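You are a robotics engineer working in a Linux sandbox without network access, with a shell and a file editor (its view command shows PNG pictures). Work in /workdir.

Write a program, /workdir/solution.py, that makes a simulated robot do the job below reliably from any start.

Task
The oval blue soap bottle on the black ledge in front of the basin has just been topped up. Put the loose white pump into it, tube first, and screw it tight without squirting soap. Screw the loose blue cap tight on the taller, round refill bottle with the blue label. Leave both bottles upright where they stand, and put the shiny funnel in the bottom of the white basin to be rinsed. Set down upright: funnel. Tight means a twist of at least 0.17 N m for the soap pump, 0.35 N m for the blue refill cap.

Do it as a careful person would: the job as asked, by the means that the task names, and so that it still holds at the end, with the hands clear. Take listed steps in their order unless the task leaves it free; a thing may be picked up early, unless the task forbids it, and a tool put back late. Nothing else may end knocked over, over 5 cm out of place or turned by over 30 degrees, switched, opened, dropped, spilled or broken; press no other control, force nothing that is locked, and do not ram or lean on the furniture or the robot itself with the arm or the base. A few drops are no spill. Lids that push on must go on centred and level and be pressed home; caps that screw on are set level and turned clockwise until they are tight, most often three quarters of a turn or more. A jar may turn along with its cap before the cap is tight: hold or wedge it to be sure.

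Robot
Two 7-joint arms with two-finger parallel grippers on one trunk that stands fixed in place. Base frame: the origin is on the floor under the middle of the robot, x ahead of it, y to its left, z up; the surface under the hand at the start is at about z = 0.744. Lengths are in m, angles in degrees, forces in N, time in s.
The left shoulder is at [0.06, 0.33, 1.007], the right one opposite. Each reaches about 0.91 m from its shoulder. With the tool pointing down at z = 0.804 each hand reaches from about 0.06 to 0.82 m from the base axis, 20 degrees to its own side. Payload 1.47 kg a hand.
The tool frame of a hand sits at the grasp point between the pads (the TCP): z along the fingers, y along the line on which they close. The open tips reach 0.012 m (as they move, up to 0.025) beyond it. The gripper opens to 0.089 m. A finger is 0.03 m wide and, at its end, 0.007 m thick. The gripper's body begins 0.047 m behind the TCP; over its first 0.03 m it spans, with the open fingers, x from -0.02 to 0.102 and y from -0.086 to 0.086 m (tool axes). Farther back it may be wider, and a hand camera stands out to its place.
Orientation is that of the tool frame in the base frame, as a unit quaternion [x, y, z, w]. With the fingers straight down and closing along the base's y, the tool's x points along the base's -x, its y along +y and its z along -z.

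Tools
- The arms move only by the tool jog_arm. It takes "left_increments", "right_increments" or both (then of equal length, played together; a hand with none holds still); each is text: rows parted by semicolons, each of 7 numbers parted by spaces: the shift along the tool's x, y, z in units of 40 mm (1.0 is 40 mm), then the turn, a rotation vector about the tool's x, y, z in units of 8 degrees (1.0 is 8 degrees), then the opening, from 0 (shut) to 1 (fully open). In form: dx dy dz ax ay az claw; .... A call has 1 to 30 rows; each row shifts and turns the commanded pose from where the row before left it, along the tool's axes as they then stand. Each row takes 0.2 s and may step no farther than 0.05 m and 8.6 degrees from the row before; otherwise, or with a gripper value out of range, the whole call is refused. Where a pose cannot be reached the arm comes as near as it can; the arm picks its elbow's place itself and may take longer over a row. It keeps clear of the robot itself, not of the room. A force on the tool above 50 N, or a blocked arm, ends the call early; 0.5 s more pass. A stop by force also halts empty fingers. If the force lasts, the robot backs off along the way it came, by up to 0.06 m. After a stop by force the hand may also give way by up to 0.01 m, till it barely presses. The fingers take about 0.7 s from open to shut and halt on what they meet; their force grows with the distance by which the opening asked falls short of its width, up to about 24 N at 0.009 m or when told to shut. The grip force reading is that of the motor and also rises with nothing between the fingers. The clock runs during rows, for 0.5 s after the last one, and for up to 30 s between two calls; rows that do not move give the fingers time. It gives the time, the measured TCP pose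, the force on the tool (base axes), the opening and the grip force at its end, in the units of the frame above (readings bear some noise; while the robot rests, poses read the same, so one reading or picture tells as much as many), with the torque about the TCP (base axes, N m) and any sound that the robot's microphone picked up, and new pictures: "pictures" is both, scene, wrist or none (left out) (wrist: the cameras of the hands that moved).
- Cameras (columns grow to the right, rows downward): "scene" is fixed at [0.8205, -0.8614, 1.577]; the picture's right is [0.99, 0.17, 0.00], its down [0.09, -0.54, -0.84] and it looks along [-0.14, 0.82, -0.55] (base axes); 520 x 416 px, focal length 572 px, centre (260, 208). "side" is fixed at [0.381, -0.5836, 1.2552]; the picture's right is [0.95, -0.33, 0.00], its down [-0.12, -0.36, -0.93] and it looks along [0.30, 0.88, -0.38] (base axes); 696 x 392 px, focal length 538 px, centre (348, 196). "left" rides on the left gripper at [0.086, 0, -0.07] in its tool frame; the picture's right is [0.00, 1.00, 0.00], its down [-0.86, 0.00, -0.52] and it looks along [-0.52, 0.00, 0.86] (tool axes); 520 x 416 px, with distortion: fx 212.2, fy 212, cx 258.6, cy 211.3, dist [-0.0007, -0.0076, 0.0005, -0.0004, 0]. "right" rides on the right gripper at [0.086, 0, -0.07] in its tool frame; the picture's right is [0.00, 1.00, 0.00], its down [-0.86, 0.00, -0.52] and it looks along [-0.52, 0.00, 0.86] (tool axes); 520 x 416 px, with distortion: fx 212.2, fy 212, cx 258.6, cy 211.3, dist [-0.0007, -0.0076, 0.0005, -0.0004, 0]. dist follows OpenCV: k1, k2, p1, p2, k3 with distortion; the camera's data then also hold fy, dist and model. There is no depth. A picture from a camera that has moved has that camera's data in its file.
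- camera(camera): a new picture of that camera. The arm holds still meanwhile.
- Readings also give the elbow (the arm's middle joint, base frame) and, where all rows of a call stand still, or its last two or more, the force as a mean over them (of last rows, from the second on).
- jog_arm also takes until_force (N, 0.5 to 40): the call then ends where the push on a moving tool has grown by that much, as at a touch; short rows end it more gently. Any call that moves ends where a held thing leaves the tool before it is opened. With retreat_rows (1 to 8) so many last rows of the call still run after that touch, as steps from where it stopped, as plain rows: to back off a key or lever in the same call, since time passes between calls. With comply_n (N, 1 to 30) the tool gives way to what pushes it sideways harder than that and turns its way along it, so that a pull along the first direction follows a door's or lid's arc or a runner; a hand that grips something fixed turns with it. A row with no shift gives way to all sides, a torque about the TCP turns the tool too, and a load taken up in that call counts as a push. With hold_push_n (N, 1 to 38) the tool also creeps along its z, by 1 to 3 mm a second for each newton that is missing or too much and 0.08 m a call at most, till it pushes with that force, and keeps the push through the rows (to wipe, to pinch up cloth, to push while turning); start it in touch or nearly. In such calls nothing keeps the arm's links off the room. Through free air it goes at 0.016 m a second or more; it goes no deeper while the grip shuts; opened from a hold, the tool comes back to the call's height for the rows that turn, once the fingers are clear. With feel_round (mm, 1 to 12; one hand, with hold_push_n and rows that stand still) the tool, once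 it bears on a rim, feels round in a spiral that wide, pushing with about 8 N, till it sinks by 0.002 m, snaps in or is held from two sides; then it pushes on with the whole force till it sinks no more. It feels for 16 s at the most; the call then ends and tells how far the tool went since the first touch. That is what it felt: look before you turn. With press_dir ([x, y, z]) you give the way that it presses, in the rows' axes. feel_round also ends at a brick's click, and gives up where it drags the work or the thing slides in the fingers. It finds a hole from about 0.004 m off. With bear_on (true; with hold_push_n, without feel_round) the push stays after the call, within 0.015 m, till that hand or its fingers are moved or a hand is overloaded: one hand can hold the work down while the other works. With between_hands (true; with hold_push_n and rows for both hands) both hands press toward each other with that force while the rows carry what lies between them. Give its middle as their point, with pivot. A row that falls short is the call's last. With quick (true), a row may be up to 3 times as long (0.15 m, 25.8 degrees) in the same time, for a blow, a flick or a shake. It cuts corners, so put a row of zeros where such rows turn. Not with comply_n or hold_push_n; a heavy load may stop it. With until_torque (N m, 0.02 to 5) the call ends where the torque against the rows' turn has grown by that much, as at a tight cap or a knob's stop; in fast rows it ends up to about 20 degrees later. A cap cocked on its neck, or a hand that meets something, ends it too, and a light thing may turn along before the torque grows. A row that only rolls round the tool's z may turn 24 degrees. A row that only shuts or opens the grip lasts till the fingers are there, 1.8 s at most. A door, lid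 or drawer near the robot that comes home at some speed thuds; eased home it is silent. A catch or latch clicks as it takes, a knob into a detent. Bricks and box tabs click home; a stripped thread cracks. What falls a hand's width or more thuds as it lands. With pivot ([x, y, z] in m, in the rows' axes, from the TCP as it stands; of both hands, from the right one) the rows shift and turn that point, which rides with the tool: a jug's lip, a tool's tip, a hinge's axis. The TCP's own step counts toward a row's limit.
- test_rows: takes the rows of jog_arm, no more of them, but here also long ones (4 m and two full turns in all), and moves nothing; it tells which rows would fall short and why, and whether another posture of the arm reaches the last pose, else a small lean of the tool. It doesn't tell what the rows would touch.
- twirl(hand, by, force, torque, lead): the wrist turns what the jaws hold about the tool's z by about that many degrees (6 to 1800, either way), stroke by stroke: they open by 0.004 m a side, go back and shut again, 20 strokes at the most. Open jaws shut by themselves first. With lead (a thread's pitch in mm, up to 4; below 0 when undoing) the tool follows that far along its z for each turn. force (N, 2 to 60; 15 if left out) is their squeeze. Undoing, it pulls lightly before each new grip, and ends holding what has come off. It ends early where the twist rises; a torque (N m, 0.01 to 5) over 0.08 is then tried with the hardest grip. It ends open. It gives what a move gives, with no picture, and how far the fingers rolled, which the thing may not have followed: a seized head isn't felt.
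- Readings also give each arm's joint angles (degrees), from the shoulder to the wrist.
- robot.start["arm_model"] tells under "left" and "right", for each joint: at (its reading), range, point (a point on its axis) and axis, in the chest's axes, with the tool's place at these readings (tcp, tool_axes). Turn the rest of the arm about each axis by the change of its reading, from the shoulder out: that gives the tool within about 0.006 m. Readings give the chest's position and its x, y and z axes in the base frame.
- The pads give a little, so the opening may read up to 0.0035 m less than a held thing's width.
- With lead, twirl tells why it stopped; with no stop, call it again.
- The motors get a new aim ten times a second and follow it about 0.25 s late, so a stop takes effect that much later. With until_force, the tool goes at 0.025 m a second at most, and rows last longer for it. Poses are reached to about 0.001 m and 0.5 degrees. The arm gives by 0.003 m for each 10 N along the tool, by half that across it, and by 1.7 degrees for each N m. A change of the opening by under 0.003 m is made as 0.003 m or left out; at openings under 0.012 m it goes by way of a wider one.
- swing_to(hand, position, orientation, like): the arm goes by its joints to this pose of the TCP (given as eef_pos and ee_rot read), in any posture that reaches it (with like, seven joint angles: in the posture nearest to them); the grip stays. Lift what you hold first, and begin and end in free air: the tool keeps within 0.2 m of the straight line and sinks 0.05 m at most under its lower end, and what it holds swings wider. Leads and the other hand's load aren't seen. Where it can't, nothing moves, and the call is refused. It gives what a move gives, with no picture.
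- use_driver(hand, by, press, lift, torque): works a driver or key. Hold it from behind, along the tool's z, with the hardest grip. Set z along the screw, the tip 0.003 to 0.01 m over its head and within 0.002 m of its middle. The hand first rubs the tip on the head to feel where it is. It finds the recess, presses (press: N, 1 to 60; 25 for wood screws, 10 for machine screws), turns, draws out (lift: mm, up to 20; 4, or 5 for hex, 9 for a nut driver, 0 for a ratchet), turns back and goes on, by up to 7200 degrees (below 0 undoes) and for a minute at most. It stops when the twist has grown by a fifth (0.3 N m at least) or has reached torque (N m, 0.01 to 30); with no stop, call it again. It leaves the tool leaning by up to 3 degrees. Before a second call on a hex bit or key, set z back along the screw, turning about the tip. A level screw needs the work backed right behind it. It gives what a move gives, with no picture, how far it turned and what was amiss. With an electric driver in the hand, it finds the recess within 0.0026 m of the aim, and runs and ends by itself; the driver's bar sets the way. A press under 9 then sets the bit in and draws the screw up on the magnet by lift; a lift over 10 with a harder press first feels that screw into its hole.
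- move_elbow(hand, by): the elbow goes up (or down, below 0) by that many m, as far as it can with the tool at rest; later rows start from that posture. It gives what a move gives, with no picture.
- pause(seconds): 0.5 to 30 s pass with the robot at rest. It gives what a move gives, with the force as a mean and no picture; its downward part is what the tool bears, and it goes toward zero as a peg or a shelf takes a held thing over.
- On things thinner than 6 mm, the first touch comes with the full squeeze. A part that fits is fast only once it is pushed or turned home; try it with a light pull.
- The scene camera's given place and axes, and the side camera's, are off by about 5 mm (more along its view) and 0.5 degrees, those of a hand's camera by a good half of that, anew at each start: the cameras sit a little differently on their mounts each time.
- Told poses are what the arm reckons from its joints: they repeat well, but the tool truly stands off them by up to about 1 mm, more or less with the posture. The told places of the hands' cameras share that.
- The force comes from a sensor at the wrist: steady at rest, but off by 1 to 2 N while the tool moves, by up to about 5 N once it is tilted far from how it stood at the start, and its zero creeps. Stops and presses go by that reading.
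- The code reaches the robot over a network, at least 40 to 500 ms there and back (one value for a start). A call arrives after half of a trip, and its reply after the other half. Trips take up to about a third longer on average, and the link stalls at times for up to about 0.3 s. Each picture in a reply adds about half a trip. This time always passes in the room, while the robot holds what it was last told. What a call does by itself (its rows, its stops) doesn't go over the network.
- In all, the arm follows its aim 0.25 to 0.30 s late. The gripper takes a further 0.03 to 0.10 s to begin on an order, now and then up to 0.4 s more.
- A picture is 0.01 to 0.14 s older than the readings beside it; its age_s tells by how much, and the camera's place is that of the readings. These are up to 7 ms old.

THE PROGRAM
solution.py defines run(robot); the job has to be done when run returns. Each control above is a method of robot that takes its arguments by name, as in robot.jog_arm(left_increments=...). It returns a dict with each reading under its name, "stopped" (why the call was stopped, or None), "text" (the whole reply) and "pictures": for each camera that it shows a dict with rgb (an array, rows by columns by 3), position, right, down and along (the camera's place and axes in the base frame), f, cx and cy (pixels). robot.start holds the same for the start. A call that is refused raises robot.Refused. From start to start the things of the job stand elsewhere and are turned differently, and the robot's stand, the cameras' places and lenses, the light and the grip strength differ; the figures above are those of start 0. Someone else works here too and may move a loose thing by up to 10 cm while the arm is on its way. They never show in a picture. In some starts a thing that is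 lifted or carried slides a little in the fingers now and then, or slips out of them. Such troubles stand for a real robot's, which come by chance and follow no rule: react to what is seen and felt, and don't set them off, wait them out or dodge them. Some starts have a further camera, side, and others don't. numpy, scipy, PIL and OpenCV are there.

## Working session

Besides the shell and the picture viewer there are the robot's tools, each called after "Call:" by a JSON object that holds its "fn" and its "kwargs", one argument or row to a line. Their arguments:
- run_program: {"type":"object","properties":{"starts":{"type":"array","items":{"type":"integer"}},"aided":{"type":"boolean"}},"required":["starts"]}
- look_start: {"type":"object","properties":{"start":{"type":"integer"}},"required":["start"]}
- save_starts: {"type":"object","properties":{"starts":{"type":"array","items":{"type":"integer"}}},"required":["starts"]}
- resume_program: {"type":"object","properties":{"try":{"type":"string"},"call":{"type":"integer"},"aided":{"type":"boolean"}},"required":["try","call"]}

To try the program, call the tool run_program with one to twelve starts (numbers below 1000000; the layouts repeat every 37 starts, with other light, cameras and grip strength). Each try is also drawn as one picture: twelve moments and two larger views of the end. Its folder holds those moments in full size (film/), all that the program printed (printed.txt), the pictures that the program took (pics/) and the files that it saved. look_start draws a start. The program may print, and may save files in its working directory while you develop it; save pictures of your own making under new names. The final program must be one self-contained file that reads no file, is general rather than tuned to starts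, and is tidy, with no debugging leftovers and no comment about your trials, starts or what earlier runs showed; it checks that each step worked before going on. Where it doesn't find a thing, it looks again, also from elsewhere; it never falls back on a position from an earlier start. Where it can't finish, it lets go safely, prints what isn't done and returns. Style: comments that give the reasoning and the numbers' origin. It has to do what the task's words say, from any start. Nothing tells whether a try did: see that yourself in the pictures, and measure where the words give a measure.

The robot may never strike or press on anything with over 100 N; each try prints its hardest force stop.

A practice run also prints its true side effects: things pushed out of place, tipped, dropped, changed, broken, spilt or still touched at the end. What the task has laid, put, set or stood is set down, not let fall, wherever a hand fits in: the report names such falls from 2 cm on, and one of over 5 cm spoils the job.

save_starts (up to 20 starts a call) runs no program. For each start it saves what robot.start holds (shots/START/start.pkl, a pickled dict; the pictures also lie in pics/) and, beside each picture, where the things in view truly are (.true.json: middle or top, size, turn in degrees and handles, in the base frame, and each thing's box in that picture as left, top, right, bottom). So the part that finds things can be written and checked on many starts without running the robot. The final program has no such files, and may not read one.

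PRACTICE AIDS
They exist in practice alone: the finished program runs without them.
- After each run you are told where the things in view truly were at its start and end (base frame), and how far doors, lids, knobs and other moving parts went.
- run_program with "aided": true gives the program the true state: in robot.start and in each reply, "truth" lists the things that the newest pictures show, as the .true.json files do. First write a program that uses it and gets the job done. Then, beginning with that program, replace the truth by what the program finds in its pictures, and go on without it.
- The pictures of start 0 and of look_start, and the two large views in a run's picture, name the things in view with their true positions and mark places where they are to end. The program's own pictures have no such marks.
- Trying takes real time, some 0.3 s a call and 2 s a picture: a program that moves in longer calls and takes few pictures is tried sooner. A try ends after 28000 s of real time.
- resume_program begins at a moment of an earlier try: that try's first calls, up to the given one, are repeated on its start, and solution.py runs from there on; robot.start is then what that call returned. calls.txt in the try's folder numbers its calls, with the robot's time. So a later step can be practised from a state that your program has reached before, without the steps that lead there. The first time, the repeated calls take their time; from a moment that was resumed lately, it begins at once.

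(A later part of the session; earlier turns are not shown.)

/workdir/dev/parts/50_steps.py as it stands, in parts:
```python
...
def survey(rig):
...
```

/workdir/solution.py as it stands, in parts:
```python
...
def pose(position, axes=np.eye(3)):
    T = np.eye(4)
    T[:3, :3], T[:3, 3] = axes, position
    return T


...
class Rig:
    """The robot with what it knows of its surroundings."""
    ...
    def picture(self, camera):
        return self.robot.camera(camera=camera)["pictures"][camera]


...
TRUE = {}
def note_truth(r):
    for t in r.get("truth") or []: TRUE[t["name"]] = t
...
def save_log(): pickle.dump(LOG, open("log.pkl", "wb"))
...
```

```bash
cd /workdir; cat dev/parts/0*.py dev/parts/10_kin.py dev/parts/20_room.py
```

```text
import math

import cv2
import numpy as np
from scipy import ndimage, optimize
from scipy.spatial.distance import cdist
from scipy.spatial.transform import Rotation

UP = np.array([0.0, 0.0, 1.0])
OTHER = {"left": "right", "right": "left"}
LEDGE_Z = 0.744
OPEN = 0.0889


def unit(v):
    return np.asarray(v, float) / np.linalg.norm(v)


def heading(degrees):
    return np.array([math.cos(math.radians(degrees)), math.sin(math.radians(degrees)), 0.0])


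def azimuth(v):
    return math.degrees(math.atan2(v[1], v[0]))


def turn(axis, degrees):
    return Rotation.from_rotvec(unit(axis) * math.radians(degrees)).as_matrix()


def pose(position, axes=np.eye(3)):
    T = np.eye(4)
    T[:3, :3], T[:3, 3] = axes, position
    return T


def place(T, points):
    return np.asarray(points) @ T[:3, :3].T + T[:3, 3]


def shifted(T, by):
    return pose(T[:3, 3] + by, T[:3, :3])


def backed(T, by):
    return shifted(T, -by * T[:3, 2])


def about(centre, degrees):
    R = turn(UP, degrees)
    return pose(centre - R @ centre, R)


def tool_axes(facing, lean):
    """lean 0: fingers down, camera toward azimuth `facing`; lean 90: fingers point that way, camera on top."""
    x = heading(facing)
    down = np.column_stack([x, np.cross(-UP, x), -UP])
    return down @ turn([0, 1, 0], lean)


def between(A, B, step, degrees):
    spin = Rotation.from_matrix(A[:3, :3].T @ B[:3, :3]).as_rotvec()
    way = B[:3, 3] - A[:3, 3]
    n = max(1, math.ceil(np.linalg.norm(way) / step), math.ceil(math.degrees(np.linalg.norm(spin)) / degrees))
    return [pose(A[:3, 3] + way * i / n, A[:3, :3] @ Rotation.from_rotvec(spin * i / n).as_matrix())
            for i in range(1, n + 1)]


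def tip_reach(opening):
    swing = 0.0355 - (OPEN - opening) / 2
    return math.sqrt(0.055 ** 2 - swing ** 2) - 0.030


def hand_balls(opening):
    y, z = opening / 2, tip_reach(opening)
    half = [(x, y + 0.004, z - back, 0.004) for x in (-0.011, 0.011) for back in (0.006, 0.018)]
    half += [(0, y + 0.009, z - 0.033, 0.013), (0, y + 0.012, z - 0.046, 0.014), (0, y + 0.026, z - 0.061, 0.016),
             (0, 0.03, -0.068, 0.023), (0, 0.024, -0.095, 0.034), (0, 0.018, -0.13, 0.04), (-0.043, 0.009, -0.096, 0.02)]
    middle = [(0, 0, -0.069, 0.023), (0.086, 0, -0.078, 0.02), (0.056, 0, -0.106, 0.013),
              (0, 0, -0.17, 0.048), (0, 0, -0.21, 0.052), (0, 0, -0.25, 0.06)]
    return np.array(half + [(x, -y, z, r) for x, y, z, r in half] + middle)


class Arm:
    def __init__(self, start, hand):
        model = start["arm_model"][hand]
        chest = pose(start["chest position"], np.array(start["chest axes"]).T)
        self.zero = np.radians(model["at"])
        self.low, self.high = np.radians(model["range"]).T
        self.points = place(chest, model["point"])
        self.axes = np.array([unit(chest[:3, :3] @ a) for a in model["axis"]])
        self.tool = chest @ pose(model["tcp"], Rotation.from_matrix(np.array(model["tool_axes"]).T).as_matrix())
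        self.cross = np.array([np.cross(np.eye(3), a) for a in self.axes])

    def forward(self, Q):
        angle = (Q - self.zero)[..., None, None]
        turns = np.eye(3) + np.sin(angle) * self.cross + (1 - np.cos(angle)) * (self.cross @ self.cross)
        R, t = np.tile(np.eye(3), (len(Q), 1, 1)), np.zeros((len(Q), 3))
        points, axes = [], []
        for j in range(7):
            points.append(R @ self.points[j] + t)
            axes.append(R @ self.axes[j])
            R = R @ turns[:, j]
            t = points[-1] - R @ self.points[j]
        return R @ self.tool[:3, 3] + t, R @ self.tool[:3, :3], np.stack(points, 1), np.stack(axes, 1)

    def solve(self, Q, T, rounds):
        for i in range(rounds + 1):
            tcp, R, points, axes = self.forward(Q)
            miss = np.c_[T[:3, 3] - tcp, 0.25 * Rotation.from_matrix(T[:3, :3] @ R.transpose(0, 2, 1)).as_rotvec()]
            if i == rounds:
                return Q, np.linalg.norm(miss, axis=1) < 0.001
            J = np.concatenate([np.cross(axes, tcp[:, None] - points), 0.25 * axes], 2)
            step = (J @ np.linalg.solve(J.transpose(0, 2, 1) @ J + 1e-4 * np.eye(6), miss[..., None]))[..., 0]
            step /= np.maximum(1, np.abs(step).max(1, keepdims=True) / 0.5)
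            Q = np.clip(Q + step, self.low, self.high)

    def balls(self, Q, carried):
        tcp, R, points, axes = self.forward(Q)
        shoulder, top, elbow, wrist = points[:, 1], points[:, 2], points[:, 3], points[:, 4]
        along = axes[:, 4] * np.sign(np.sum(axes[:, 4] * (wrist - elbow), 1, keepdims=True))
        links = [(shoulder - 0.14 * UP, 0.07), (shoulder, 0.07), (shoulder - 0.08 * axes[:, 1], 0.06),
                 (0.65 * shoulder + 0.35 * top - 0.06 * axes[:, 1], 0.065), (0.35 * shoulder + 0.65 * top, 0.065),
                 (elbow - 0.02 * axes[:, 3], 0.065), (elbow + 0.085 * axes[:, 3], 0.06),
                 (0.65 * elbow + 0.35 * (wrist - 0.22 * along) + 0.075 * axes[:, 3], 0.06),
                 (wrist - 0.25 * along + 0.03 * axes[:, 3], 0.06), (wrist - 0.18 * along, 0.055),
                 (wrist - 0.12 * along - 0.01 * axes[:, 5], 0.06), (wrist - 0.06 * along - 0.04 * axes[:, 5], 0.055),
                 (wrist - 0.055 * axes[:, 5], 0.055), (wrist, 0.06)]
        centres = np.concatenate([np.stack([centre for centre, _ in links], 1),
                                  tcp[:, None] + carried[:, :3] @ R.transpose(0, 2, 1)], 1)
        return centres, np.r_[[radius for _, radius in links], carried[:, 3]]


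class Unfinished(Exception):
    """A step did not work out; the text says why."""


class Dropped(Unfinished):
    """The thing in the hand has left it."""


def box_distance(P, low, high):
    q = np.maximum(np.array(low) - P, P - np.array(high))
    return np.linalg.norm(np.maximum(q, 0), axis=-1) + np.minimum(q.max(-1), 0)


def rim_distance(P):
    return box_distance(P[..., :2], (-0.065, -0.13), (0.065, 0.13)) - 0.11


RIM_Z, BASIN_Z = 0.874, 0.78
LEDGE_X, COUNTER_Y, WALL_Y = -0.307, -0.262, 0.275
TOPS = [((LEDGE_X, -1.2, 0), (0.3, 0.3, LEDGE_Z)), ((-0.72, -1.2, 0), (0.3, COUNTER_Y, LEDGE_Z))]
FIXTURES = [((-0.72, WALL_Y, 0), (0.3, 0.4, 2.5)),  # side wall
            ((-0.735, WALL_Y - 0.005, 0), (-0.69, 0.4, 2.5)),  # door frame at its end
            ((0.24, -1.2, 0), (0.4, 0.4, 2.5)),  # back wall
            ((-0.29, 0.225, 1.2), (0.06, 0.3, 1.36)),  # towel hook
            ((0.08, -0.03, 0.98), (0.3, 0.03, 1.1)),  # tap
            ((-0.30, -1.2, 0), (0.3, -0.55, 1.0))]  # toiletries on the counter
OWN_STAND = [((-0.3, -0.45, 0), (0.175, 0.45, 0.745)), ((-0.15, -0.03, 0), (-0.08, 0.03, 2.0)),
             ((-0.15, -0.09, 1.45), (0.06, 0.09, 2.0)), ((-0.5, -1.0, 0), (-0.2, 1.0, 2.0))]


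def room_clearance(room, centres, radii):
    P = place(np.linalg.inv(room), centres)
    out, z = rim_distance(P), P[..., 2]
    bowl = np.stack([out + 0.2 * np.maximum(0, RIM_Z - 0.03 - z), z], -1)
    solid = [box_distance(P, *box) for box in FIXTURES] + [box_distance(centres, *box) for box in OWN_STAND]
    solid.append(box_distance(bowl, (-0.015, 0), (0, RIM_Z)))
    level = [box_distance(P, *box) for box in TOPS] + [box_distance(bowl, (-1, 0), (-0.01, BASIN_Z))]
    return np.minimum(np.min(solid, 0) - radii, 5 * (np.min(level, 0) - radii))


def ring(radius, z, r, n=8):
    return [(radius * math.cos(2 * math.pi * i / n), radius * math.sin(2 * math.pi * i / n), z, r) for i in range(n)]


BALLS = {
    "soap": np.array([(x, 0, z, 0.029) for x in (-0.013, 0.013) for z in (0.03, 0.05, 0.068)]
                     + [(0, 0, 0.086, 0.025), (0, 0, 0.11, 0.015)]),
    "refill": np.array([(0, 0, z, 0.035) for z in (0.03, 0.05, 0.07, 0.09, 0.105, 0.118)] + [(0, 0, 0.16, 0.018)]),
    "cap": np.array(ring(0.009, 0.009, 0.008, 4)),
    "funnel": np.array(ring(0.03, 0.007, 0.006) + [(0, 0, 0.022, 0.021), (0, 0, 0.05, 0.007), (0, 0, 0.072, 0.006)]),
    "pump": np.array([(0, 0, 0, 0.0135), (0, 0, 0.02, 0.007), (0, 0, 0.036, 0.009), (0.018, 0, 0.037, 0.006),
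                      (0.032, 0, 0.036, 0.006), (0, 0, -0.022, 0.007), (0, 0, -0.04, 0.004), (0, 0, -0.06, 0.003),
                      (-0.002, 0, -0.08, 0.003), (-0.005, 0, -0.106, 0.003)]),
}


def balls_of(name, T):
    return np.c_[place(T, BALLS[name][:, :3]), BALLS[name][:, 3]]cat: 'dev/parts/0*.py': No such file or directory
```

```bash
cd /workdir; cat dev/parts/30_rig.py
```

```text
POSTURE_RANGE = np.radians([(-110, -60, -110, 0, -150, -80, -175), (110, 100, 110, 160, 150, 130, 175)])
TRAVEL_COST = np.array([1, 1, 1, 1, 0.7, 0.7, 0.2])
LEAST_GAP = 0.003
WIDTH = {"pump": 0.0285, "cap": 0.033, "funnel": 0.008, "soap": 0.079, "refill": 0.0645}
REST = {"left": np.radians([-42, -38, 30, 100, 15, 108, 0]), "right": np.radians([5, -30, 0, 110, 0, 100, 0])}


class Rig:
    """The robot with what it knows of its surroundings."""

    def __init__(self, robot):
        self.robot = robot
        self.reading = robot.start
        self.arms = {hand: Arm(robot.start, hand) for hand in OTHER}
        self.claw = {hand: 1.0 for hand in OTHER}
        self.held = {hand: None for hand in OTHER}
        self.room = None
        self.things = {}
        self.random = np.random.default_rng(0)

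    def tool(self, hand):
        return pose(self.reading[hand + "_eef_pos"], Rotation.from_quat(self.reading[hand + "_ee_rot"]).as_matrix())

    def joints(self, hand):
        return np.radians(self.reading[hand + "_joint angles"])

    def opening(self, hand):
        return self.reading[hand + "_gripper_width"]

    def force(self, hand):
        return np.array(self.reading[hand + "_contact_force"])

    def twist(self, hand):
        return self.reading[hand + "_wrist_torque"][2]

    def call(self, control, **arguments):
        self.reading = getattr(self.robot, control)(**arguments)
        for hand, held in self.held.items():
            if held and self.claw[hand] == 0 and self.opening(hand) < 0.5 * WIDTH[held[0]]:
                self.held[hand] = None
                del self.things[held[0]]
                raise Dropped("the %s slipped out of the fingers" % held[0])
        return self.reading["stopped"]

    def holding(self, hand):
        return self.tool(hand) @ self.held[hand][1]

    def carried(self, hand, opening=None, held=None):
        balls = hand_balls(self.opening(hand) if opening is None else opening)
        held = held or self.held[hand]
        return np.r_[balls, balls_of(*held)] if held else balls

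    def gaps(self, hand, centres, radii, ignore):
        other = OTHER[hand]
        near, sizes = self.arms[other].balls(self.joints(other)[None], self.carried(other))
        in_hand = [held[0] for held in self.held.values() if held]
        near = np.vstack([np.c_[near[0], sizes]] + [balls_of(name, T) for name, T in self.things.items()
                                                    if name not in ignore and name not in in_hand])
        gaps = (cdist(centres.reshape(-1, 3), near[:, :3]) - near[:, 3]).min(1).reshape(len(centres), -1) - radii
        return np.minimum(gaps, room_clearance(self.room, centres, radii))

    def clearance(self, hand, Q, carried, ignore=()):
        centres, radii = self.arms[hand].balls(Q, carried)
        own = np.linalg.norm(centres[:, 14:, None] - centres[:, None, :9], axis=3) - radii[14:, None] - radii[:9]
        return np.minimum(self.gaps(hand, centres, radii, ignore).min(1), own.min((1, 2)) - 0.06)

    def rate(self, hand, Q, poses, carried, ignore=()):
        """Follows the poses from each posture as jog_arm does; gives the last postures and the least margins."""
        arm = self.arms[hand]
        margin = np.full(len(Q), 0.02)
        Q = Q.copy()
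        for T in [poses[0]] + [T for A, B in zip(poses, poses[1:]) for T in between(A, B, 0.025, 15)]:
            live = margin > -0.01
            if not live.any():
                break
            Q[live], reached = arm.solve(Q[live], T, 4)
            spare = np.degrees(np.minimum(Q[live] - arm.low, arm.high - Q[live]).min(1)) - 3
            bent = np.degrees(Q[live, 3]) - 27
            now = np.min([self.clearance(hand, Q[live], carried, ignore), spare / 500, bent / 1000], 0)
            margin[live] = np.minimum(margin[live], np.where(reached, now, -1))
        return Q, margin

    def postures(self, hand, T, n=60):
        arm = self.arms[hand]
        seeds = np.r_[self.joints(hand)[None], self.random.uniform(*POSTURE_RANGE, (n, 7))]
        Q, reached = arm.solve(seeds, T, 30)
        return Q[reached & np.all((POSTURE_RANGE[0] <= Q) & (Q <= POSTURE_RANGE[1]), 1)]

    def choose(self, hand, options, carried, ignore=()):
        """Of options (penalty, poses), the one and the posture with the best margin: (margin, index, posture)."""
        bounds = []
        for penalty, poses in options:
            centres = np.array([place(T, carried[:, :3]) for T in poses])
            bounds.append(min(0.02, self.gaps(hand, centres, carried[:, 3], ignore).min()))
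        best = (-np.inf, -1, None, None)
        for index in sorted(range(len(options)), key=lambda i: options[i][0] - bounds[i]):
            penalty, poses = options[index]
            if bounds[index] < LEAST_GAP or bounds[index] - penalty < best[0] + 0.004:
                continue
            Q = self.postures(hand, poses[0])
            if len(Q):
                margin = self.rate(hand, Q, poses, carried, ignore)[1]
                travel = np.linalg.norm((Q - self.joints(hand)) * TRAVEL_COST, axis=1)
                score = margin - penalty - 0.002 * travel - (margin < LEAST_GAP)
                i = np.argmax(score)
                if score[i] > best[0]:
                    best = (score[i], margin[i], index, Q[i])
        return best[1:]

    def route(self, hand, goal, margin):
        arm, carried, start = self.arms[hand], self.carried(hand), self.joints(hand)
        ends = np.array([start, goal])
        least = np.minimum(self.clearance(hand, ends, carried), 0.02) - 0.003
        lowest = arm.forward(ends)[0][:, 2].min() - 0.02

        def free(a, b):
            Q = np.linspace(a, b, 2 + int(np.abs(b - a).sum() / 0.05))
            need = np.minimum((least + 0.05 * np.linalg.norm(Q[:, None] - ends, axis=2)).min(1), margin)
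            return arm.forward(Q)[0][:, 2].min() > lowest and all((self.clearance(hand, Q[k::4], carried) > need[k::4]).all() for k in range(min(4, len(Q))))

        if free(start, goal):
            return [goal]
        trees = [[[start]], [[goal]]]
        for attempt in range(400):
            mine, theirs = trees[attempt % 2], trees[1 - attempt % 2]
            aim = np.clip(start + self.random.uniform() * (goal - start) + self.random.normal(0, 0.15 + attempt / 300, 7),
                          arm.low + 0.1, arm.high - 0.1)
            branch = min(mine, key=lambda way: np.linalg.norm(way[-1] - aim))
            new = branch[-1] + (aim - branch[-1]) * min(1, 0.7 / np.linalg.norm(aim - branch[-1]))
            if not free(branch[-1], new):
                continue
            mine.append(branch + [new])
            link = min(theirs, key=lambda way: np.linalg.norm(way[-1] - new))
            if free(new, link[-1]):
                way = (mine[-1] + link[::-1])[::-1 if attempt % 2 else 1]
                short, i = [], 0
                while i < len(way) - 1:
                    i = next(j for j in range(len(way) - 1, i, -1) if j == i + 1 or free(way[i], way[j]))
                    short.append(way[i])
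                return short
        return None

    def swing(self, hand, goal):
        for margin in (0.02, 0.02, 0.015, 0.015, 0.01, 0.01, 0.007, 0.007):
            way = self.route(hand, goal, margin) or []
            hops = [q for a, b in zip([self.joints(hand)] + way, way)
                    for q in np.linspace(a, b, 2 + int(np.abs(b - a)[:6].max() / 0.8))[1:]]
            if hops and all(self.hop(hand, q) for q in hops):
                return
        raise Unfinished("no free way for the %s arm" % hand)

    def hop(self, hand, q):
        tcp, R = self.arms[hand].forward(q[None])[:2]
        try:
            stopped = self.call("swing_to", hand=hand, position=list(tcp[0]), like=list(np.degrees(q)),
                                orientation=list(Rotation.from_matrix(R[0]).as_quat()))
        except self.robot.Refused:
            poses = [self.tool(hand), pose(tcp[0], R[0])]
            if self.rate(hand, self.joints(hand)[None], poses, self.carried(hand))[1][0] < 0.005:
                return False
            stopped = self.jog(hand, poses[1:])
        if stopped:
            raise Unfinished(stopped)
        return np.abs(self.joints(hand) - q).max() < 0.25

    def jog(self, hand, poses, opening=None, step=0.03, degrees=8, rest=0, **options):
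        if opening is not None:
            self.claw[hand] = opening / OPEN
        path = [self.tool(hand)]
        for T in poses:
            path += between(path[-1], T, step, degrees)
        path = path[1:] + [path[-1]] * rest
        while path:
            A, rows = self.tool(hand), []
            while path and len(rows) < 29:
                for B in between(A, path.pop(0), 0.045, 8.5):
                    D = np.linalg.inv(A) @ B
                    spin = Rotation.from_matrix(D[:3, :3]).as_rotvec(degrees=True)
                    rows.append(" ".join("%.5f" % v for v in [*D[:3, 3] / 0.04, *spin / 8, self.claw[hand]]))
                    A = B
            stopped = self.call("jog_arm", **{hand + "_increments": "; ".join(rows)}, **options)
            if stopped:
                return stopped
        return None

    def move(self, hand, poses, opening=None, **options):
        stopped = self.jog(hand, poses, opening, **options)
        if stopped:
            raise Unfinished("the %s arm was %s" % (hand, stopped))

    def settle(self, hand, T):
        for attempt in range(3):
            self.move(hand, [T], step=0.015)
            if np.linalg.norm(self.tool(hand)[:3, 3] - T[:3, 3]) < 0.0007:
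                return

    def grip(self, hand, opening):
        self.move(hand, [], opening, rest=1)
        return self.opening(hand)

    def go(self, hand, options, opening=None, ignore=()):
        """Brings the hand to the first pose of the best option, in a posture fit for the rest; gives its poses."""
        carried, now = self.carried(hand, opening), self.carried(hand)
        margin, index, q = self.choose(hand, options, carried, ignore)
        if margin < LEAST_GAP:
            raise Unfinished("the %s hand has no room there" % hand)
        poses = options[index][1]
        if opening is not None and opening < self.opening(hand):
            self.grip(hand, opening)
            now = carried
        start, goal = self.tool(hand), poses[0]
        need = min(0.015, self.clearance(hand, np.array([self.joints(hand), q]), now).min() - 0.003)
        top = max(start[2, 3], goal[2, 3], 0.98)
        for vias in ([], [backed(start, 0.04), backed(goal, 0.04)], [shifted(T, (top - T[2, 3]) * UP) for T in (start, goal)]):
            Q, on_the_way = self.rate(hand, self.joints(hand)[None], [start] + vias + [goal], now)
            if on_the_way[0] > need and self.rate(hand, Q, poses, carried, ignore)[1][0] > 0.7 * margin:
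                self.move(hand, vias + [goal])
                break
        else:
            self.swing(hand, q)
        self.move(hand, [goal], opening)
        return poses

    def lift(self, hand, height, ignore=()):
        balls, poses = self.carried(hand), [self.tool(hand)]
        nudges = np.array([(x, y, a) for x in (0, -1, 1) for y in (0, -1, 1) for a in (0, -1, 1)])
        while poses[-1][2, 3] < poses[0][2, 3] + height:
            rise = 0.003 if len(poses) < 4 else 0.01
            tries = [shifted(about(poses[-1][:3, 3], 1.5 * a) @ poses[-1], [0.003 * x, 0.003 * y, rise]) for x, y, a in nudges]
            gaps = self.gaps(hand, np.array([place(T, balls[:, :3]) for T in tries]), balls[:, 3], ignore)
            cost = np.sum(np.maximum(0, 0.012 - gaps) ** 3, 1) + 3e-8 * np.abs(nudges).sum(1)
            poses.append(tries[np.argmin(cost)])
        self.move(hand, poses[1:])

    def picture(self, camera):
        return self.robot.camera(camera=camera)["pictures"][camera]
```

```bash
cd /workdir; cat dev/parts/50_steps.py
```

```text
MOUTH_Z = {"soap": 0.866, "refill": 0.916}
SEAT_Z = {"pump": 0.8645, "cap": 0.9055}
TIGHT = {"pump": 0.17, "cap": 0.35}
PITCH = 0.003
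TUBE_TIP = np.array([-0.006, 0, -0.1095])


def overview(rig, hand, y, lean=40):
    options = [(abs(facing) * 1e-4 + 0.1 * up, [rig.room @ pose([-0.36, y, 1.02 + up], tool_axes(facing, lean))])
               for facing in (0, -20, 20, -40, 40) for up in (0, 0.05)]
    rig.go(hand, options)
    return rig.picture(hand)


def survey(rig):
    views = []
    for hand, y in (("left", 0.06), ("right", -0.13)):
        rig.grip(hand, 0.03)
        calibrate(rig, hand, overview(rig, hand, y, 85))
        views.append(overview(rig, hand, y))
        if hand == "left":
            rig.swing(hand, REST[hand])
    for name in ("soap", "refill", "pump", "cap", "funnel"):
        if not seek(rig, name, views):
            search(rig, "right", name)


def search(rig, hand, name):
    for y in (0.05, -0.12) if hand == "left" else (-0.12, 0.02, -0.3):
        if seek(rig, name, [overview(rig, hand, y)]):
            return
    raise Unfinished("the %s is nowhere to be seen" % name)


def collar_grips(P):
    """Ways to pinch the lying pump's collar: (penalty, tool pose)."""
    x = unit(P[:3, 2] * [1, 1, 0])
    grips = []
    for roll in (0, 10, -10, 15, -15, 20, -20, 25, -25):
        for lean in (0, -5, 5, -10, 10):
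            R = turn(x, roll) @ tool_axes(azimuth(x), lean)
            corners = np.array([(a, b, 0) for a in (-0.015, 0.015) for b in (-0.025, 0.025)]) @ R.T
            centre = P[:3, 3] + 0.005 * x
            depth = min(0.011, (centre[2] + corners[:, 2].min() - LEDGE_Z - 0.0007) / -R[2, 2])
            if depth > 0.003:
                grips.append((1.2 * (0.011 - depth), pose(centre + (depth - tip_reach(0.032)) * R[:, 2], R)))
    return grips


def side_grip(foot, facing, lean, width):
    """A pinch on something round and upright, with the fingers' lowest corner level with `foot`."""
    R = tool_axes(facing, lean)
    return pose(foot + 0.015 * (lean - 45) / 45 * heading(facing) + R @ [0.015, 0, -tip_reach(width)], R)


def round_grips(T, height, leans, width):
    return [(0.0, side_grip(T[:3, 3] + height * UP, facing, lean, width)) for lean in leans for facing in range(-180, 180, 15)]


def take(rig, hand, name, grips, opening, lift):
    for attempt in range(5):
        if name not in rig.things:
            search(rig, hand, name)
        planned = rig.things[name]
        options = [(penalty, [before, G]) for penalty, G in grips(planned) for before in (backed(G, 0.06), shifted(backed(G, 0.03), 0.05 * UP))]
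        before, G = rig.go(hand, options, opening, [name])
        for approach in (pose(0.3 * before[:3, 3] + 0.7 * G[:3, 3], G[:3, :3]), G):
            if not seek(rig, name, [rig.picture(hand)], near=True):
                break
            change = rig.things[name] @ np.linalg.inv(planned)
            if np.abs(change @ G - G)[:3].max(0) @ [0.03, 0.03, 0, 1] > 0.012:
                break
            if rig.jog(hand, [change @ approach], step=0.005, until_force=5):
                break
        else:
            if abs(rig.grip(hand, 0) - WIDTH[name]) < 0.003:
                rig.held[hand] = (name, np.linalg.inv(rig.tool(hand)) @ rig.things[name])
                check_held(rig, hand)
                rig.lift(hand, lift)
                check_held(rig, hand)
                return
        rig.grip(hand, opening)
        rig.move(hand, [before])
    raise Unfinished("the %s could not be gripped" % name)


def upright(rig, hand, centre, facing=None):
    """The tool pose at which the held thing stands upright with its origin at `centre`."""
    T, R = rig.tool(hand), rig.held[hand][1][:3, :3]
    level = Rotation.align_vectors([UP], [T[:3, :3] @ R[:, 2]])[0].as_matrix() @ T[:3, :3]
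    if facing is not None:
        level = turn(UP, facing - 90 - azimuth(level[:, 1])) @ level
    return pose(centre - level @ rig.held[hand][1][:3, 3], level)


def release(rig, hand, opening, back):
    if rig.held[hand]:
        rig.things[rig.held[hand][0]] = rig.holding(hand)
    rig.held[hand] = None
    rig.grip(hand, opening)
    rig.move(hand, [backed(rig.tool(hand), back)])


def axis_of(rig, bottle, z):
    return np.r_[rig.things[bottle][:2, 3], z]


def insert_pump(rig):
    hand = "right"
    take(rig, hand, "pump", collar_grips, 0.037, 0.14)
    above = MOUTH_Z["soap"] + 0.125
    options = [(abs(facing - 10) * 1e-4, [upright(rig, hand, axis_of(rig, "soap", z), facing) for z in (above, SEAT_Z["pump"])])
               for facing in range(-10, 70, 10)]
    rig.go(hand, options, ignore=["soap"])
    for attempt in range(5):
        view = check_held(rig, hand)
        if not seek(rig, "soap", [view], near=True):
            raise Unfinished("the soap bottle is not under the pump")
        T = upright(rig, hand, axis_of(rig, "soap", above - 0.008))
        T = shifted(T, (axis_of(rig, "soap", 0) - place(T @ rig.held[hand][1], TUBE_TIP)) * [1, 1, 0])
        if np.linalg.norm(T[:3, 3] - rig.tool(hand)[:3, 3]) < 0.002:
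            break
        rig.settle(hand, T)
    rig.move(hand, [shifted(T, -0.025 * UP)], step=0.005)
    for z in (0.055, 0.018):
        seek(rig, "soap", [check_held(rig, hand)], near=True)
        rig.settle(hand, upright(rig, hand, axis_of(rig, "soap", MOUTH_Z["soap"] + z)))
    seek(rig, "soap", [check_held(rig, hand)], near=True)
    rig.settle(hand, upright(rig, hand, axis_of(rig, "soap", MOUTH_Z["soap"] + 0.014)))
    rig.jog(hand, [shifted(rig.tool(hand), -0.022 * UP)], step=0.0015, until_force=3)
    release(rig, hand, 0.045, 0.06)


def hold(rig, bottle, top):
    hand = "right"
    for attempt in range(4):
        planned = rig.things[bottle]
        if bottle == "soap":
            square = (azimuth(planned[:3, 1]) + 90) % 180 - 90
            ways = [(square + skew, z, lean) for skew in (0, 5, -5) for z in (0.783, 0.792) for lean in (90, 83)]
            penalties = [abs(facing - square) * 8e-4 + (z - 0.783) * 0.3 + (90 - lean) * 5e-4 for facing, z, lean in ways]
        else:
            ways = [(facing, z, lean) for facing in range(0, 100, 15) for z in (0.83,) for lean in (90, 83)]
            penalties = [abs(facing - 60) * 1e-4 + (90 - lean) * 5e-4 for facing, z, lean in ways]
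        grips = [backed(pose(axis_of(rig, bottle, z), tool_axes(facing, lean)), 0.005) for facing, z, lean in ways]
        before, G = rig.go(hand, [(penalty, [backed(G, 0.06), G]) for penalty, G in zip(penalties, grips)], OPEN, [bottle, top])
        if not seek(rig, bottle, [rig.picture(hand)], near=True):
            search(rig, hand, bottle)
            continue
        change = rig.things[bottle] @ np.linalg.inv(planned)
        if np.abs(change @ G - G)[:3].max(0) @ [0.03, 0.03, 0, 1] > 0.012:
            continue
        rig.settle(hand, change @ before)
        if not rig.jog(hand, [change @ G], step=0.005, until_force=5) and abs(rig.grip(hand, 0) - WIDTH[bottle]) < 0.005:
            seek(rig, bottle, [rig.picture(hand)], near=True)
            return
        release(rig, hand, OPEN, 0.06)
    raise Unfinished("the %s bottle could not be held" % bottle)


def seat(rig, hand, top, bottle):
    """Lowers the held top over the neck."""
    for attempt in range(4):
        rig.settle(hand, upright(rig, hand, axis_of(rig, bottle, SEAT_Z[top] + 0.014)))
        rig.jog(hand, [shifted(rig.tool(hand), -0.018 * UP)], step=0.0015, until_force=3)
        if rig.holding(hand)[2, 3] > SEAT_Z[top] + 0.003:
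            rig.jog(hand, [], rest=2, hold_push_n=8, feel_round=4, press_dir=list(-rig.tool(hand)[2, :3]))
        rig.picture("right")
        if rig.holding(hand)[2, 3] < SEAT_Z[top] + 0.003:
            return
        rig.move(hand, [shifted(rig.tool(hand), 0.004 * UP)])
    raise Unfinished("the %s does not go over the neck" % top)


def free_turn(rig, hand, centre, sense, opening, ignore):
    """How many degrees the hand can turn about the upright through `centre`."""
    Q, T, carried = rig.joints(hand)[None], rig.tool(hand), hand_balls(opening)
    for degrees in range(0, 300, 10):
        Q, margin = rig.rate(hand, Q, [about(centre, sense * (degrees + 10)) @ T], carried, ignore)
        if margin[0] < 0.005:
            return degrees
    return 300


def stroke(rig, hand, top, centre, limit, zero):
    """Turns the gripped top clockwise by up to `limit` degrees; gives the degrees turned and the twist it bears."""
    start, turned, twists = rig.tool(hand), 0, []
    while turned < limit - 2:
        snug = len(twists) > 0 and (len(twists) < 3 or max(twists[-3:]) > 0.08)
        if not snug:
            twists = []
        marks = np.arange(turned, min(limit, turned + (3 if snug else 120)), 5)[1:]
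        poses = [shifted(about(centre, -a) @ start, -PITCH * a / 360 * UP) for a in [*marks, min(limit, turned + (3 if snug else 120))]]
        before = azimuth(rig.tool(hand)[:3, 1])
        stopped = rig.jog(hand, poses, rest=2, **({} if snug else {"until_torque": 0.12}))
        turned += (before - azimuth(rig.tool(hand)[:3, 1]) + 90) % 360 - 90
        twist = rig.twist(hand) - zero
        if snug or stopped or twist > 0.1:
            twists.append(twist)
        if len(twists) > 1 and min(twists[-2:]) > 1.35 * TIGHT[top] or len(twists) > 18:
            break
    return turned, np.median(twists[-3:]) if twists else 0.0


def screw(rig, hand, top, bottle):
    ignore, opening, total = [top, bottle], WIDTH[top] + 0.01, 0
    centre = rig.holding(hand)[:3, 3]
    rig.things[top], rig.held[hand] = rig.holding(hand), None
    zero = 0.0
    for attempt in range(14):
        turned, twist = stroke(rig, hand, top, centre, free_turn(rig, hand, centre, -1, opening, ignore), zero)
        total += turned
        rig.things[top] = shifted(about(centre, -turned) @ rig.things[top], -PITCH * turned / 360 * UP)
        print("stroke", turned, total, twist); rig.picture("right")
        rig.grip(hand, opening)
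        if twist > 1.15 * TIGHT[top]:
            rig.move(hand, [shifted(rig.tool(hand), 0.07 * UP)])
            return
        back = free_turn(rig, hand, centre, 1, opening, ignore)
        up = 0.055 * UP * (top == "pump")
        if top == "pump":
            back = 180
        T = rig.tool(hand)
        rig.move(hand, [shifted(about(centre, a) @ T, up) for a in np.linspace(0, back, 1 + math.ceil(back / 8))])
        rig.settle(hand, about(centre, back) @ T)
        zero = rig.twist(hand)
        if abs(rig.grip(hand, 0) - WIDTH[top]) > 0.003:
            raise Unfinished("the %s is not between the fingers" % top)
    raise Unfinished("the %s does not get tight" % top)


def strokes(G, centre, degrees, rise):
    return [shifted(G, rise * UP), G] + [about(centre, -a) @ G for a in np.linspace(0, degrees, 1 + math.ceil(degrees / 20))[1:]]


def close_soap(rig):
    insert_pump(rig)
    hold(rig, "soap", "pump")
    hand, P = "left", rig.things["pump"]
    options = []
    for facing in azimuth(P[:3, 0]) + np.array([0, 180]):
        G = side_grip(axis_of(rig, "soap", P[2, 3] - 0.006), facing, 0, WIDTH["pump"])
        options += [((180 - degrees) * 1e-4, strokes(G, G[:3, 3], degrees, 0.07)) for degrees in (180, 90)]
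    rig.go(hand, options, 0.038, ["pump", "soap"])
    check_seated(rig, "pump", "soap", [rig.picture(hand), rig.picture("right")])
    P = rig.things["pump"]
    G = side_grip(P[:3, 3] - 0.006 * UP, azimuth(rig.tool(hand)[:3, 0]), 0, WIDTH["pump"])
    rig.settle(hand, G)
    if abs(rig.grip(hand, 0) - WIDTH["pump"]) > 0.003:
        raise Unfinished("the pump's collar is not between the fingers")
    rig.held[hand] = ("pump", np.linalg.inv(rig.tool(hand)) @ P)
    if P[2, 3] > SEAT_Z["pump"] + 0.003:
        seat(rig, hand, "pump", "soap")
    screw(rig, hand, "pump", "soap")
    release(rig, "right", OPEN, 0.07)


def close_refill(rig):
    hold(rig, "refill", "cap")
    hand, ignore = "left", ["cap", "refill"]
    centre = axis_of(rig, "refill", SEAT_Z["cap"])
    facings = range(-180, 180, 15)
    for lean in (0, 20, 35, 50):
        degrees = 150 if lean == 0 else 70
        options = [(0, strokes(side_grip(centre + 0.002 * UP, facing, lean, WIDTH["cap"]), centre, degrees, 0.04)) for facing in facings]
        if rig.choose(hand, options, hand_balls(0.043), ignore)[0] > 0.009:
            break
    print("lean", lean)
    take(rig, hand, "cap", lambda T: round_grips(T, 0.002, [lean], WIDTH["cap"]), 0.045, 0.04)
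    rig.go(hand, [(0, strokes(upright(rig, hand, centre, facing), centre, degrees, 0.04)) for facing in facings], ignore=ignore)
    seek(rig, "refill", [check_held(rig, hand), rig.picture("right")], near=True)
    seat(rig, hand, "cap", "refill")
    screw(rig, hand, "cap", "refill")
    release(rig, "right", OPEN, 0.07)


def rinse_funnel(rig):
    hand = "left"
    spots = [place(rig.room, [-0.035, y, BASIN_Z]) for y in (0.072, -0.072)]
    facings = range(-90, 91, 15)
    for lean in (30, 40, 50):
        options = [(0, [shifted(G, 0.1 * UP), G, backed(G, 0.05)]) for spot in spots for facing in facings
                   for G in [side_grip(spot + 0.052 * UP, facing, lean, WIDTH["funnel"])]]
        if rig.choose(hand, options, hand_balls(0.03))[0] > 0.012:
            break
    print("lean", lean)
    take(rig, hand, "funnel", lambda T: round_grips(T, 0.052, [lean], WIDTH["funnel"]), 0.03, 0.15)
    options = [(0, [shifted(G, 0.1 * UP), shifted(G, 0.004 * UP)]) for spot in spots for facing in facings for G in [upright(rig, hand, spot, facing)]]
    G = rig.go(hand, options)[1]
    check_held(rig, hand)
    rig.move(hand, [shifted(G, 0.012 * UP)], step=0.015)
    rig.jog(hand, [shifted(G, -0.015 * UP)], step=0.0015, until_force=2.5)
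    rig.picture(hand)
    release(rig, hand, 0.04, 0.06)
    rig.picture(hand)
    rig.lift(hand, 0.06)
    rig.picture(hand)
```

```bash
cd /workdir; cat dev/devtail.py dev/stubs.py dev/exp.sh dev/off.py dev/cam.py dev/short.sh dev/rep.py dev/mont.py
```

```text
# ---- dev helpers
import pickle, time
np.set_printoptions(precision=4, suppress=True, linewidth=200)
LOG = []
TRUE = {}
def note_truth(r):
    for t in r.get("truth") or []: TRUE[t["name"]] = t
_call = Rig.call
def call(self, control, **a):
    s = _call(self, control, **a); r = self.reading; note_truth(r)
    h = a.get("hand") or ("left" if "left_increments" in a else "right")
    extra = {k: v for k, v in a.items() if k not in ("hand", "left_increments", "right_increments", "position", "orientation", "like", "pictures")}
    self.n = getattr(self, "n", 0) + 1
    print("#%d %.1f %s %s" % (self.n, r["t"], control, h), extra or "", r[h + "_eef_pos"], "q", [round(v) for v in r[h + "_joint angles"]],
          "dq %.0f" % np.abs(np.array(a["like"]) - r[h + "_joint angles"]).max() if "like" in a else "",
          "F", r[h + "_contact_force"], "M", r[h + "_wrist_torque"], "w", r[h + "_gripper_width"], r[h + "_grip_force"], s or "",
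          [l for l in r["text"].split("\n") if not l.startswith(("t:", "left_", "right_", "chest", "left joints", "right joints"))] or "")
    return s
Rig.call = call
def snap(self, cam, tag=""):
    r = self.robot.camera(camera=cam); note_truth(r); self.n = getattr(self, "n", 0) + 1
    LOG.append(dict(n=self.n, tag=tag, cam=cam, pic=r["pictures"][cam], read={k: v for k, v in self.reading.items() if k not in ("pictures", "truth")}, truth=r.get("truth"),
                    things=dict(self.things), room=self.room, held=dict(self.held)))
    print("#%d snap" % self.n, cam, tag)
    return r["pictures"][cam]
Rig.picture = snap
def save_log(): pickle.dump(LOG, open("log.pkl", "wb"))
def true_world(B):
    B = np.array(B) * [1, 1, 0]; th = {}
    for k, n in dict(soap='blue soap bottle', refill='soap refill bottle', funnel='funnel').items():
        if n in TRUE: th[k] = pose([*TRUE[n]['centre'][:2], LEDGE_Z], turn(UP, TRUE[n]['yaw']))
    th['cap'] = pose(B + [-0.266, 0.07, LEDGE_Z])
    u = heading(71.3); x = unit(heading(161.3) - 0.25 * UP)
    th['pump'] = pose(B + [-0.228, -0.055, 0.7585] - 0.0475 * u, np.column_stack([x, np.cross(-u, x), -u]))
    return pose(B), th
def say_truth(*names):
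    for n in names: print("   TRUE", {k: v for k, v in TRUE.get(n, {}).items() if k in ("name", "centre", "yaw", "tilt", "foot_top_z", "now", "axis")})
def true_pump(guess):
    a = -unit(TRUE['soap pump head']['axis']); c = np.array(TRUE['soap pump']['centre']) + 0.0475 * a
    x = np.array(TRUE['soap pump head']['centre']) - c; x = unit(x - a * (x @ a))
    if guess is not None: x = guess[:3, 0]; x = unit(x - a * (x @ a))
    return pose(c, np.column_stack([x, np.cross(a, x), a]))
def true_soap():
    t = TRUE['blue soap bottle']; return pose([*t['centre'][:2], LEDGE_Z], turn(UP, t['yaw']))
def dev_pick(r):
    r.swing('left',REST['left'])
    P=r.things['pump'];lean=30;h='right'
    R=tool_axes(161.3,-lean)
    p=place(P,[0.028,0,0.037]); p[2]=LEDGE_Z+0.0015+0.0245*math.cos(math.radians(lean))+0.013*math.sin(math.radians(lean))
    p-=R[:,2]*[1,1,0]*0.018
    G=pose(p,R); inhand=np.linalg.inv(G)@P
    r.go(h,[(0,[shifted(G,-0.08*R[:,2]),G,shifted(G,[-0.02,0,0.2])])],0.024,['pump','soap'])
    r.jog(h,[G],step=0.015); r.grip(h,0); r.held[h]=('pump',inhand)
    r.jog(h,[shifted(G,[0.003,-0.003,0.005]),shifted(G,[0.008,-0.015,0.03]),shifted(G,[-0.02,0,0.2])],step=0.015); r.picture(h,'lifted')


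# ---- truth stand-ins for sight
NAMES=dict(soap='blue soap bottle',refill='soap refill bottle',funnel='funnel',cap='blue refill cap',pump='soap pump')
NOISE=dict(cap=0.0)
def true_pose(rig,name):
    t=TRUE[NAMES[name]]
    if name=='pump':
        g=rig.things.get('pump')
        for h in OTHER:
            if rig.held[h] and rig.held[h][0]=='pump': g=rig.holding(h)
        P=true_pump(None)
        if g is not None and g[:3,0]@P[:3,0]>0.9: P=true_pump(g)
        return P
    hh=dict(soap=.061,refill=.086,funnel=.039,cap=.009)[name]; c=np.array(t['centre'])-hh*UP
    if abs(c[2]-LEDGE_Z)<0.002: c[2]=LEDGE_Z
    R=turn(UP,t['yaw']) if name in('soap','funnel') else np.eye(3)
    if name=='funnel': c=c-R@[0.0065,0,0]*FUNNEL_OFF; R=np.eye(3)
    return pose(c,R)
FUNNEL_OFF=0
def calibrate(rig,hand,view): pass
def seek(rig,name,views,near=False):
    if NAMES[name] not in TRUE: return False
    rig.things[name]=true_pose(rig,name); return True
def check_held(rig,hand):
    v=rig.picture(hand); name=rig.held[hand][0]; T=true_pose(rig,name)
    if name!='pump': T=pose(T[:3,3],rig.holding(hand)[:3,:3])
    if name=='cap': T=shifted(T,NOISE['cap']*heading(rig.random.uniform(0,360)))
    new=np.linalg.inv(rig.tool(hand))@T; print('   held moved',(new-rig.held[hand][1])[:3,3],TRUE[NAMES[name]].get('tilt')); rig.held[hand]=(name,new); return v
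def check_seated(rig,top,bottle,views):
    rig.things[top]=true_pose(rig,top); rig.things[bottle]=true_pose(rig,bottle)
#!/bin/bash
cd /workdir; cat dev/parts/[0-8]*.py dev/devtail.py $STUBS - > solution.py
import glob,pickle,json,time,sys
for f in sorted(glob.glob('/workdir/dev/parts/[0-8]*.py')): exec(compile(open(f).read(),f,'exec'))
np.set_printoptions(precision=3,suppress=True,linewidth=200)
class Fake:
    class Refused(Exception): pass
    def __init__(s,n):
        s.start=pickle.load(open(f'/workdir/shots/{n}/start.pkl','rb')); s.r=dict(s.start); s.arms={h:Arm(s.start,h) for h in OTHER}; s.t=0; s.hops=0
        for h in OTHER: s.set(h,np.radians(s.r[h+'_joint angles']))
        s.start=dict(s.r)
    def set(s,h,q):
        p,R=s.arms[h].forward(q[None])[:2]; s.r=dict(s.r)
        s.r.update({h+'_joint angles':list(np.degrees(q)),h+'_eef_pos':list(p[0]),h+'_ee_rot':list(Rotation.from_matrix(R[0]).as_quat()),'t':s.t}); return s.r
    def swing_to(s,hand,position,orientation,like):
        s.t+=2; s.hops+=1; return s.set(hand,np.radians(like))
    def jog_arm(s,left_increments=None,right_increments=None,**k):
        h='left' if left_increments else 'right'; q=np.radians([s.r[h+'_joint angles']]); p,R=s.arms[h].forward(q)[:2]; T=pose(p[0],R[0]); s.t+=0.7
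        for row in (left_increments or right_increments).split(';'):
            v=np.array(row.split(),float); T=T@pose(v[:3]*0.04,Rotation.from_rotvec(v[3:6]*8,degrees=True).as_matrix()); q,ok=s.arms[h].solve(q,T,5); s.t+=0.2
            if not ok[0]: print('   !! short',h,np.degrees(q).round())
        s.set(h,q[0]); s.r[h+'_gripper_width']=max(v[6]*OPEN,s.width if hasattr(s,'width') else 0); return s.r
def truth(n):
    T={}
    for f in glob.glob(f'/workdir/shots/{n}/pics/*.true.json'):
        for t in json.load(open(f))['things']: T[t['name']]=t
    return T
def true_world(T):
    B=np.array(T['basin']['top'])*[1,1,0]
    th={}
    for k,n in dict(soap='blue soap bottle',refill='soap refill bottle',funnel='funnel').items():
        th[k]=pose([*T[n]['centre'][:2],LEDGE_Z],turn(UP,T[n]['yaw']))
    th['cap']=pose(B+[-0.266,0.07,LEDGE_Z])
    u=heading(71.3);x=unit(heading(161.3)-0.25*UP)
    th['pump']=pose(B+[-0.228,-0.055,0.7585]-0.0475*u,np.column_stack([x,np.cross(-u,x),-u]))
    return pose(B),th
def rig_for(n):
    r=Rig(Fake(n)); r.room,r.things=true_world(truth(n)); return r
def setq(r,h,q):
    r.reading=dict(r.reading); r.reading[h+'_joint angles']=list(np.degrees(q))

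def why(r,h,q,car,ign=()):
    C,R=r.arms[h].balls(q[None],car);C=C[0];o=OTHER[h]
    N,S=r.arms[o].balls(r.joints(o)[None],r.carried(o)); out={}
    d=cdist(C,N[0])-S-R[:,None]; out['arm']=(round(d.min(),3),np.unravel_index(d.argmin(),d.shape))
    d=room_clearance(r.room,C,R); out['room']=(round(d.min(),3),d.argmin(),place(np.linalg.inv(r.room),C[d.argmin()]))
    for n,T in r.things.items():
        b=balls_of(n,T); d=cdist(C,b[:,:3])-b[:,3]-R[:,None]; out[n]=(round(d.min(),3),d.min(1).argmin())
    d=cdist(C[14:],C[:9])-R[14:,None]-R[:9]; out['own']=round(d.min()-0.06,3)
    return str({k:v for k,v in out.items() if (v if k=='own' else v[0])<0.02}).replace('np.float64','').replace('np.int64','')
def rig_from(run,n,k=-1):
    L=pickle.load(open(f'/workdir/runs/{run}/log.pkl','rb')); e=L[k]; r=rig_for(n)
    for h in OTHER:
        r.robot.set(h,np.radians(e['read'][h+'_joint angles'])); r.robot.r[h+'_gripper_width']=e['read'][h+'_gripper_width']
    r.reading=r.robot.r; r.things=e['things']; r.room=e['room']; r.held=e['held']; return r
import numpy as np, json, cv2
def load(png):
    c=json.load(open(png[:-4]+'.json'))
    c={k:(np.array(v,float) if isinstance(v,list) else v) for k,v in c.items()}
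    c['rgb']=cv2.imread(png)[:,:,::-1].copy(); return c
def K(c): return np.array([[c['f'],0,c['cx']],[0,c.get('fy',c['f']),c['cy']],[0,0,1.]])
def Rm(c): return np.array([c['right'],c['down'],c['along']])
def proj(c,P):
    P=np.atleast_2d(P); Q=(P-c['position'])@Rm(c).T
    return cv2.projectPoints(Q.astype(float),np.zeros(3),np.zeros(3),K(c),c.get('dist',np.zeros(5)))[0][:,0]
def ray(c,uv):
    x=cv2.undistortPoints(np.array(uv,float).reshape(-1,1,2),K(c),c.get('dist',np.zeros(5)))[:,0]
    d=np.c_[x,np.ones(len(x))]@Rm(c); return d/np.linalg.norm(d,axis=1)[:,None]
def onz(c,uv,z):
    d=ray(c,uv); return c['position']+d*((z-c['position'][2])/d[:,2])[:,None]
def ony(c,uv,y):
    d=ray(c,uv); return c['position']+d*((y-c['position'][1])/d[:,1])[:,None]
def tri(obs):
    A=np.zeros((3,3));b=np.zeros(3)
    for c,uv in obs:
        d=ray(c,uv)[0];M=np.eye(3)-np.outer(d,d);A+=M;b+=M@c['position']
    return np.linalg.solve(A,b)
def ortho(c,z,x0,x1,y0,y1,res=0.0005):
    xs=np.arange(x0,x1,res);ys=np.arange(y0,y1,res)
    X,Y=np.meshgrid(xs,ys,indexing='ij')
    uv=proj(c,np.c_[X.ravel(),Y.ravel(),np.full(X.size,z)]).astype(np.float32)
    return cv2.remap(c['rgb'],uv[:,0].reshape(X.shape),uv[:,1].reshape(X.shape),cv2.INTER_CUBIC)
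def draw(c,curves,sc=2,g=0.8,crop=None):
    im=cv2.resize((255*(c['rgb'][:,:,::-1]/255.)**g).astype(np.uint8),None,fx=sc,fy=sc,interpolation=cv2.INTER_CUBIC)
    for P in curves:
        P=np.atleast_2d(P);P=P[(P-c['position'])@c['along']>0.3*np.linalg.norm(P-c['position'],axis=1)]
        if len(P)==0: continue
        for u in (proj(c,P)+0.5)*sc-0.5:
            cv2.circle(im,(int(round(u[0])),int(round(u[1]))),0 if len(P)>1 else 2,(0,0,255),-1)
    if crop: im=im[int(crop[1]*sc):int(crop[3]*sc),int(crop[0]*sc):int(crop[2]*sc)]
    return im
def tile(ims,cols):
    H=max(i.shape[0] for i in ims);W=max(i.shape[1] for i in ims)
    rows=(len(ims)+cols-1)//cols
    M=np.zeros((rows*H,cols*W,3),np.uint8)
    for k,i in enumerate(ims): M[k//cols*H:k//cols*H+i.shape[0],k%cols*W:k%cols*W+i.shape[1]]=i
    return M
#!/bin/bash
# compact view of a run's prints
sed -E "s/ q \[[^]]*\]//; s/\{'until_torque': ([0-9.]+)\}/ut\1/; s/\[\"stopped in row.*//; s/the commanded pose now.*//; s/'name': //; s/'centre': //; s/'foot_top_z'/z/; s/jog_arm/jog/; s/blue soap bottle/soap/" "$@" | cut -c1-${W:-190}
def rep(p,a,b,n=1):
    p='/workdir/dev/parts/'+p; s=open(p).read(); assert s.count(a)>=1,a; assert n==0 or s.count(a)==n,(s.count(a),a); open(p,'w').write(s.replace(a,b))
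import sys,cv2,numpy as np
# usage: mont.py out cols scale gamma files...
out,cols,sc,g=sys.argv[1],int(sys.argv[2]),float(sys.argv[3]),float(sys.argv[4])
ims=[]
for f in sys.argv[5:]:
    crop=None
    if ':' in f:
        f,c=f.split(':'); crop=[int(x) for x in c.split(',')]
    im=cv2.imread(f)
    if crop: im=im[crop[1]:crop[3],crop[0]:crop[2]]
    im=(255*(im/255.)**g).astype(np.uint8)
    im=cv2.resize(im,None,fx=sc,fy=sc,interpolation=cv2.INTER_CUBIC if sc>1 else cv2.INTER_AREA)
    cv2.putText(im,f[-28:],(3,12),0,0.4,(0,255,255),1)
    ims.append(im)
H=max(i.shape[0] for i in ims);W=max(i.shape[1] for i in ims)
rows=(len(ims)+cols-1)//cols
M=np.zeros((rows*H,cols*W,3),np.uint8)
for k,i in enumerate(ims): M[k//cols*H:k//cols*H+i.shape[0],k%cols*W:k%cols*W+i.shape[1]]=i
cv2.imwrite(out,M)
```

View /workdir/start0/pics/000_side.png

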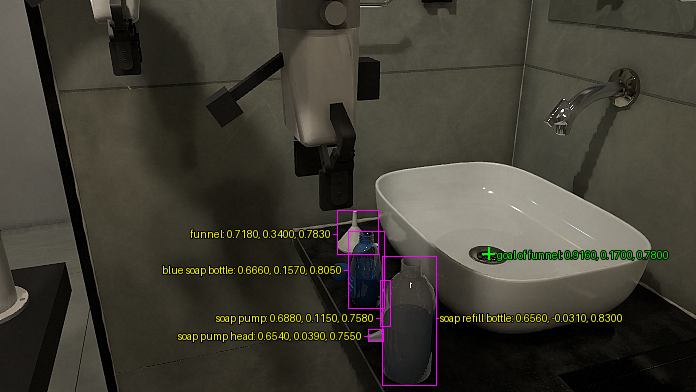

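```bash
cd /workdir; sed -i 's/^FUNNEL_OFF=0/FUNNEL_OFF=1/' dev/stubs.py
cat > dev/run_aided.py <<'E'

def run(robot):
    rig = Rig(robot); note_truth(robot.start)
    t0=time.process_time()
    try:
        if 'basin' not in TRUE: rig.picture('scene')
        rig.room = pose(np.array(TRUE['basin']['top']) * [1, 1, 0])
        survey(rig)
        for step in (close_soap, close_refill, rinse_funnel):
            print("== step", step.__name__, time.process_time()-t0)
            step(rig)
    except Unfinished as e:
        print("UNFINISHED", e)
        rig.picture('left'); rig.picture('right')
    finally:
        print('cpu',time.process_time()-t0)
        save_log()
E
STUBS=dev/stubs.py dev/exp.sh < dev/run_aided.py; python -c "import ast;ast.parse(open('solution.py').read())"; cat shots/4/pics/*scene.true.json | head -c 3000
```

```text
{"time_s": 0.0, "things": [{"name": "blue soap bottle", "centre": [0.516, 0.207, 0.805], "size": [0.082, 0.058, 0.122], "yaw": -96.0, "tilt": 0, "foot_top_z": [0.744, 0.866], "box": [283, 205, 318, 257]}, {"name": "soap refill bottle", "centre": [0.524, -0.01, 0.83], "size": [0.068, 0.068, 0.172], "yaw": 169.0, "tilt": 0, "foot_top_z": [0.744, 0.916], "box": [216, 269, 256, 338]}, {"name": "funnel", "centre": [0.519, 0.434, 0.783], "size": [0.084, 0.071, 0.078], "yaw": 41.0, "tilt": 0, "foot_top_z": [0.744, 0.822], "box": [338, 157, 374, 193]}, {"name": "basin", "top": [0.766, 0.22, 0.78], "size": [0.24, 0.16], "yaw": -90.0}, {"name": "blue refill cap", "centre": [0.5, 0.29, 0.753], "size": [0.033, 0.033, 0.018], "yaw": -90.0, "tilt": 0, "foot_top_z": [0.744, 0.762], "box": [308, 206, 323, 222]}, {"name": "soap pump head", "centre": [0.504, 0.09, 0.755], "handles": [[0.51, 0.081, 0.758]], "moves": "slides", "axis": [0.32, 0.95, 0.0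], "now": -0.0, "shut_open": [0.0, 0.011], "box": [252, 268, 273, 287]}, {"name": "soap pump", "centre": [0.538, 0.165, 0.758], "size": [0.029, 0.029, 0.124], "yaw": -19.0, "tilt": 90, "foot_top_z": [0.74, 0.775], "box": [271, 248, 319, 279]}]}
```

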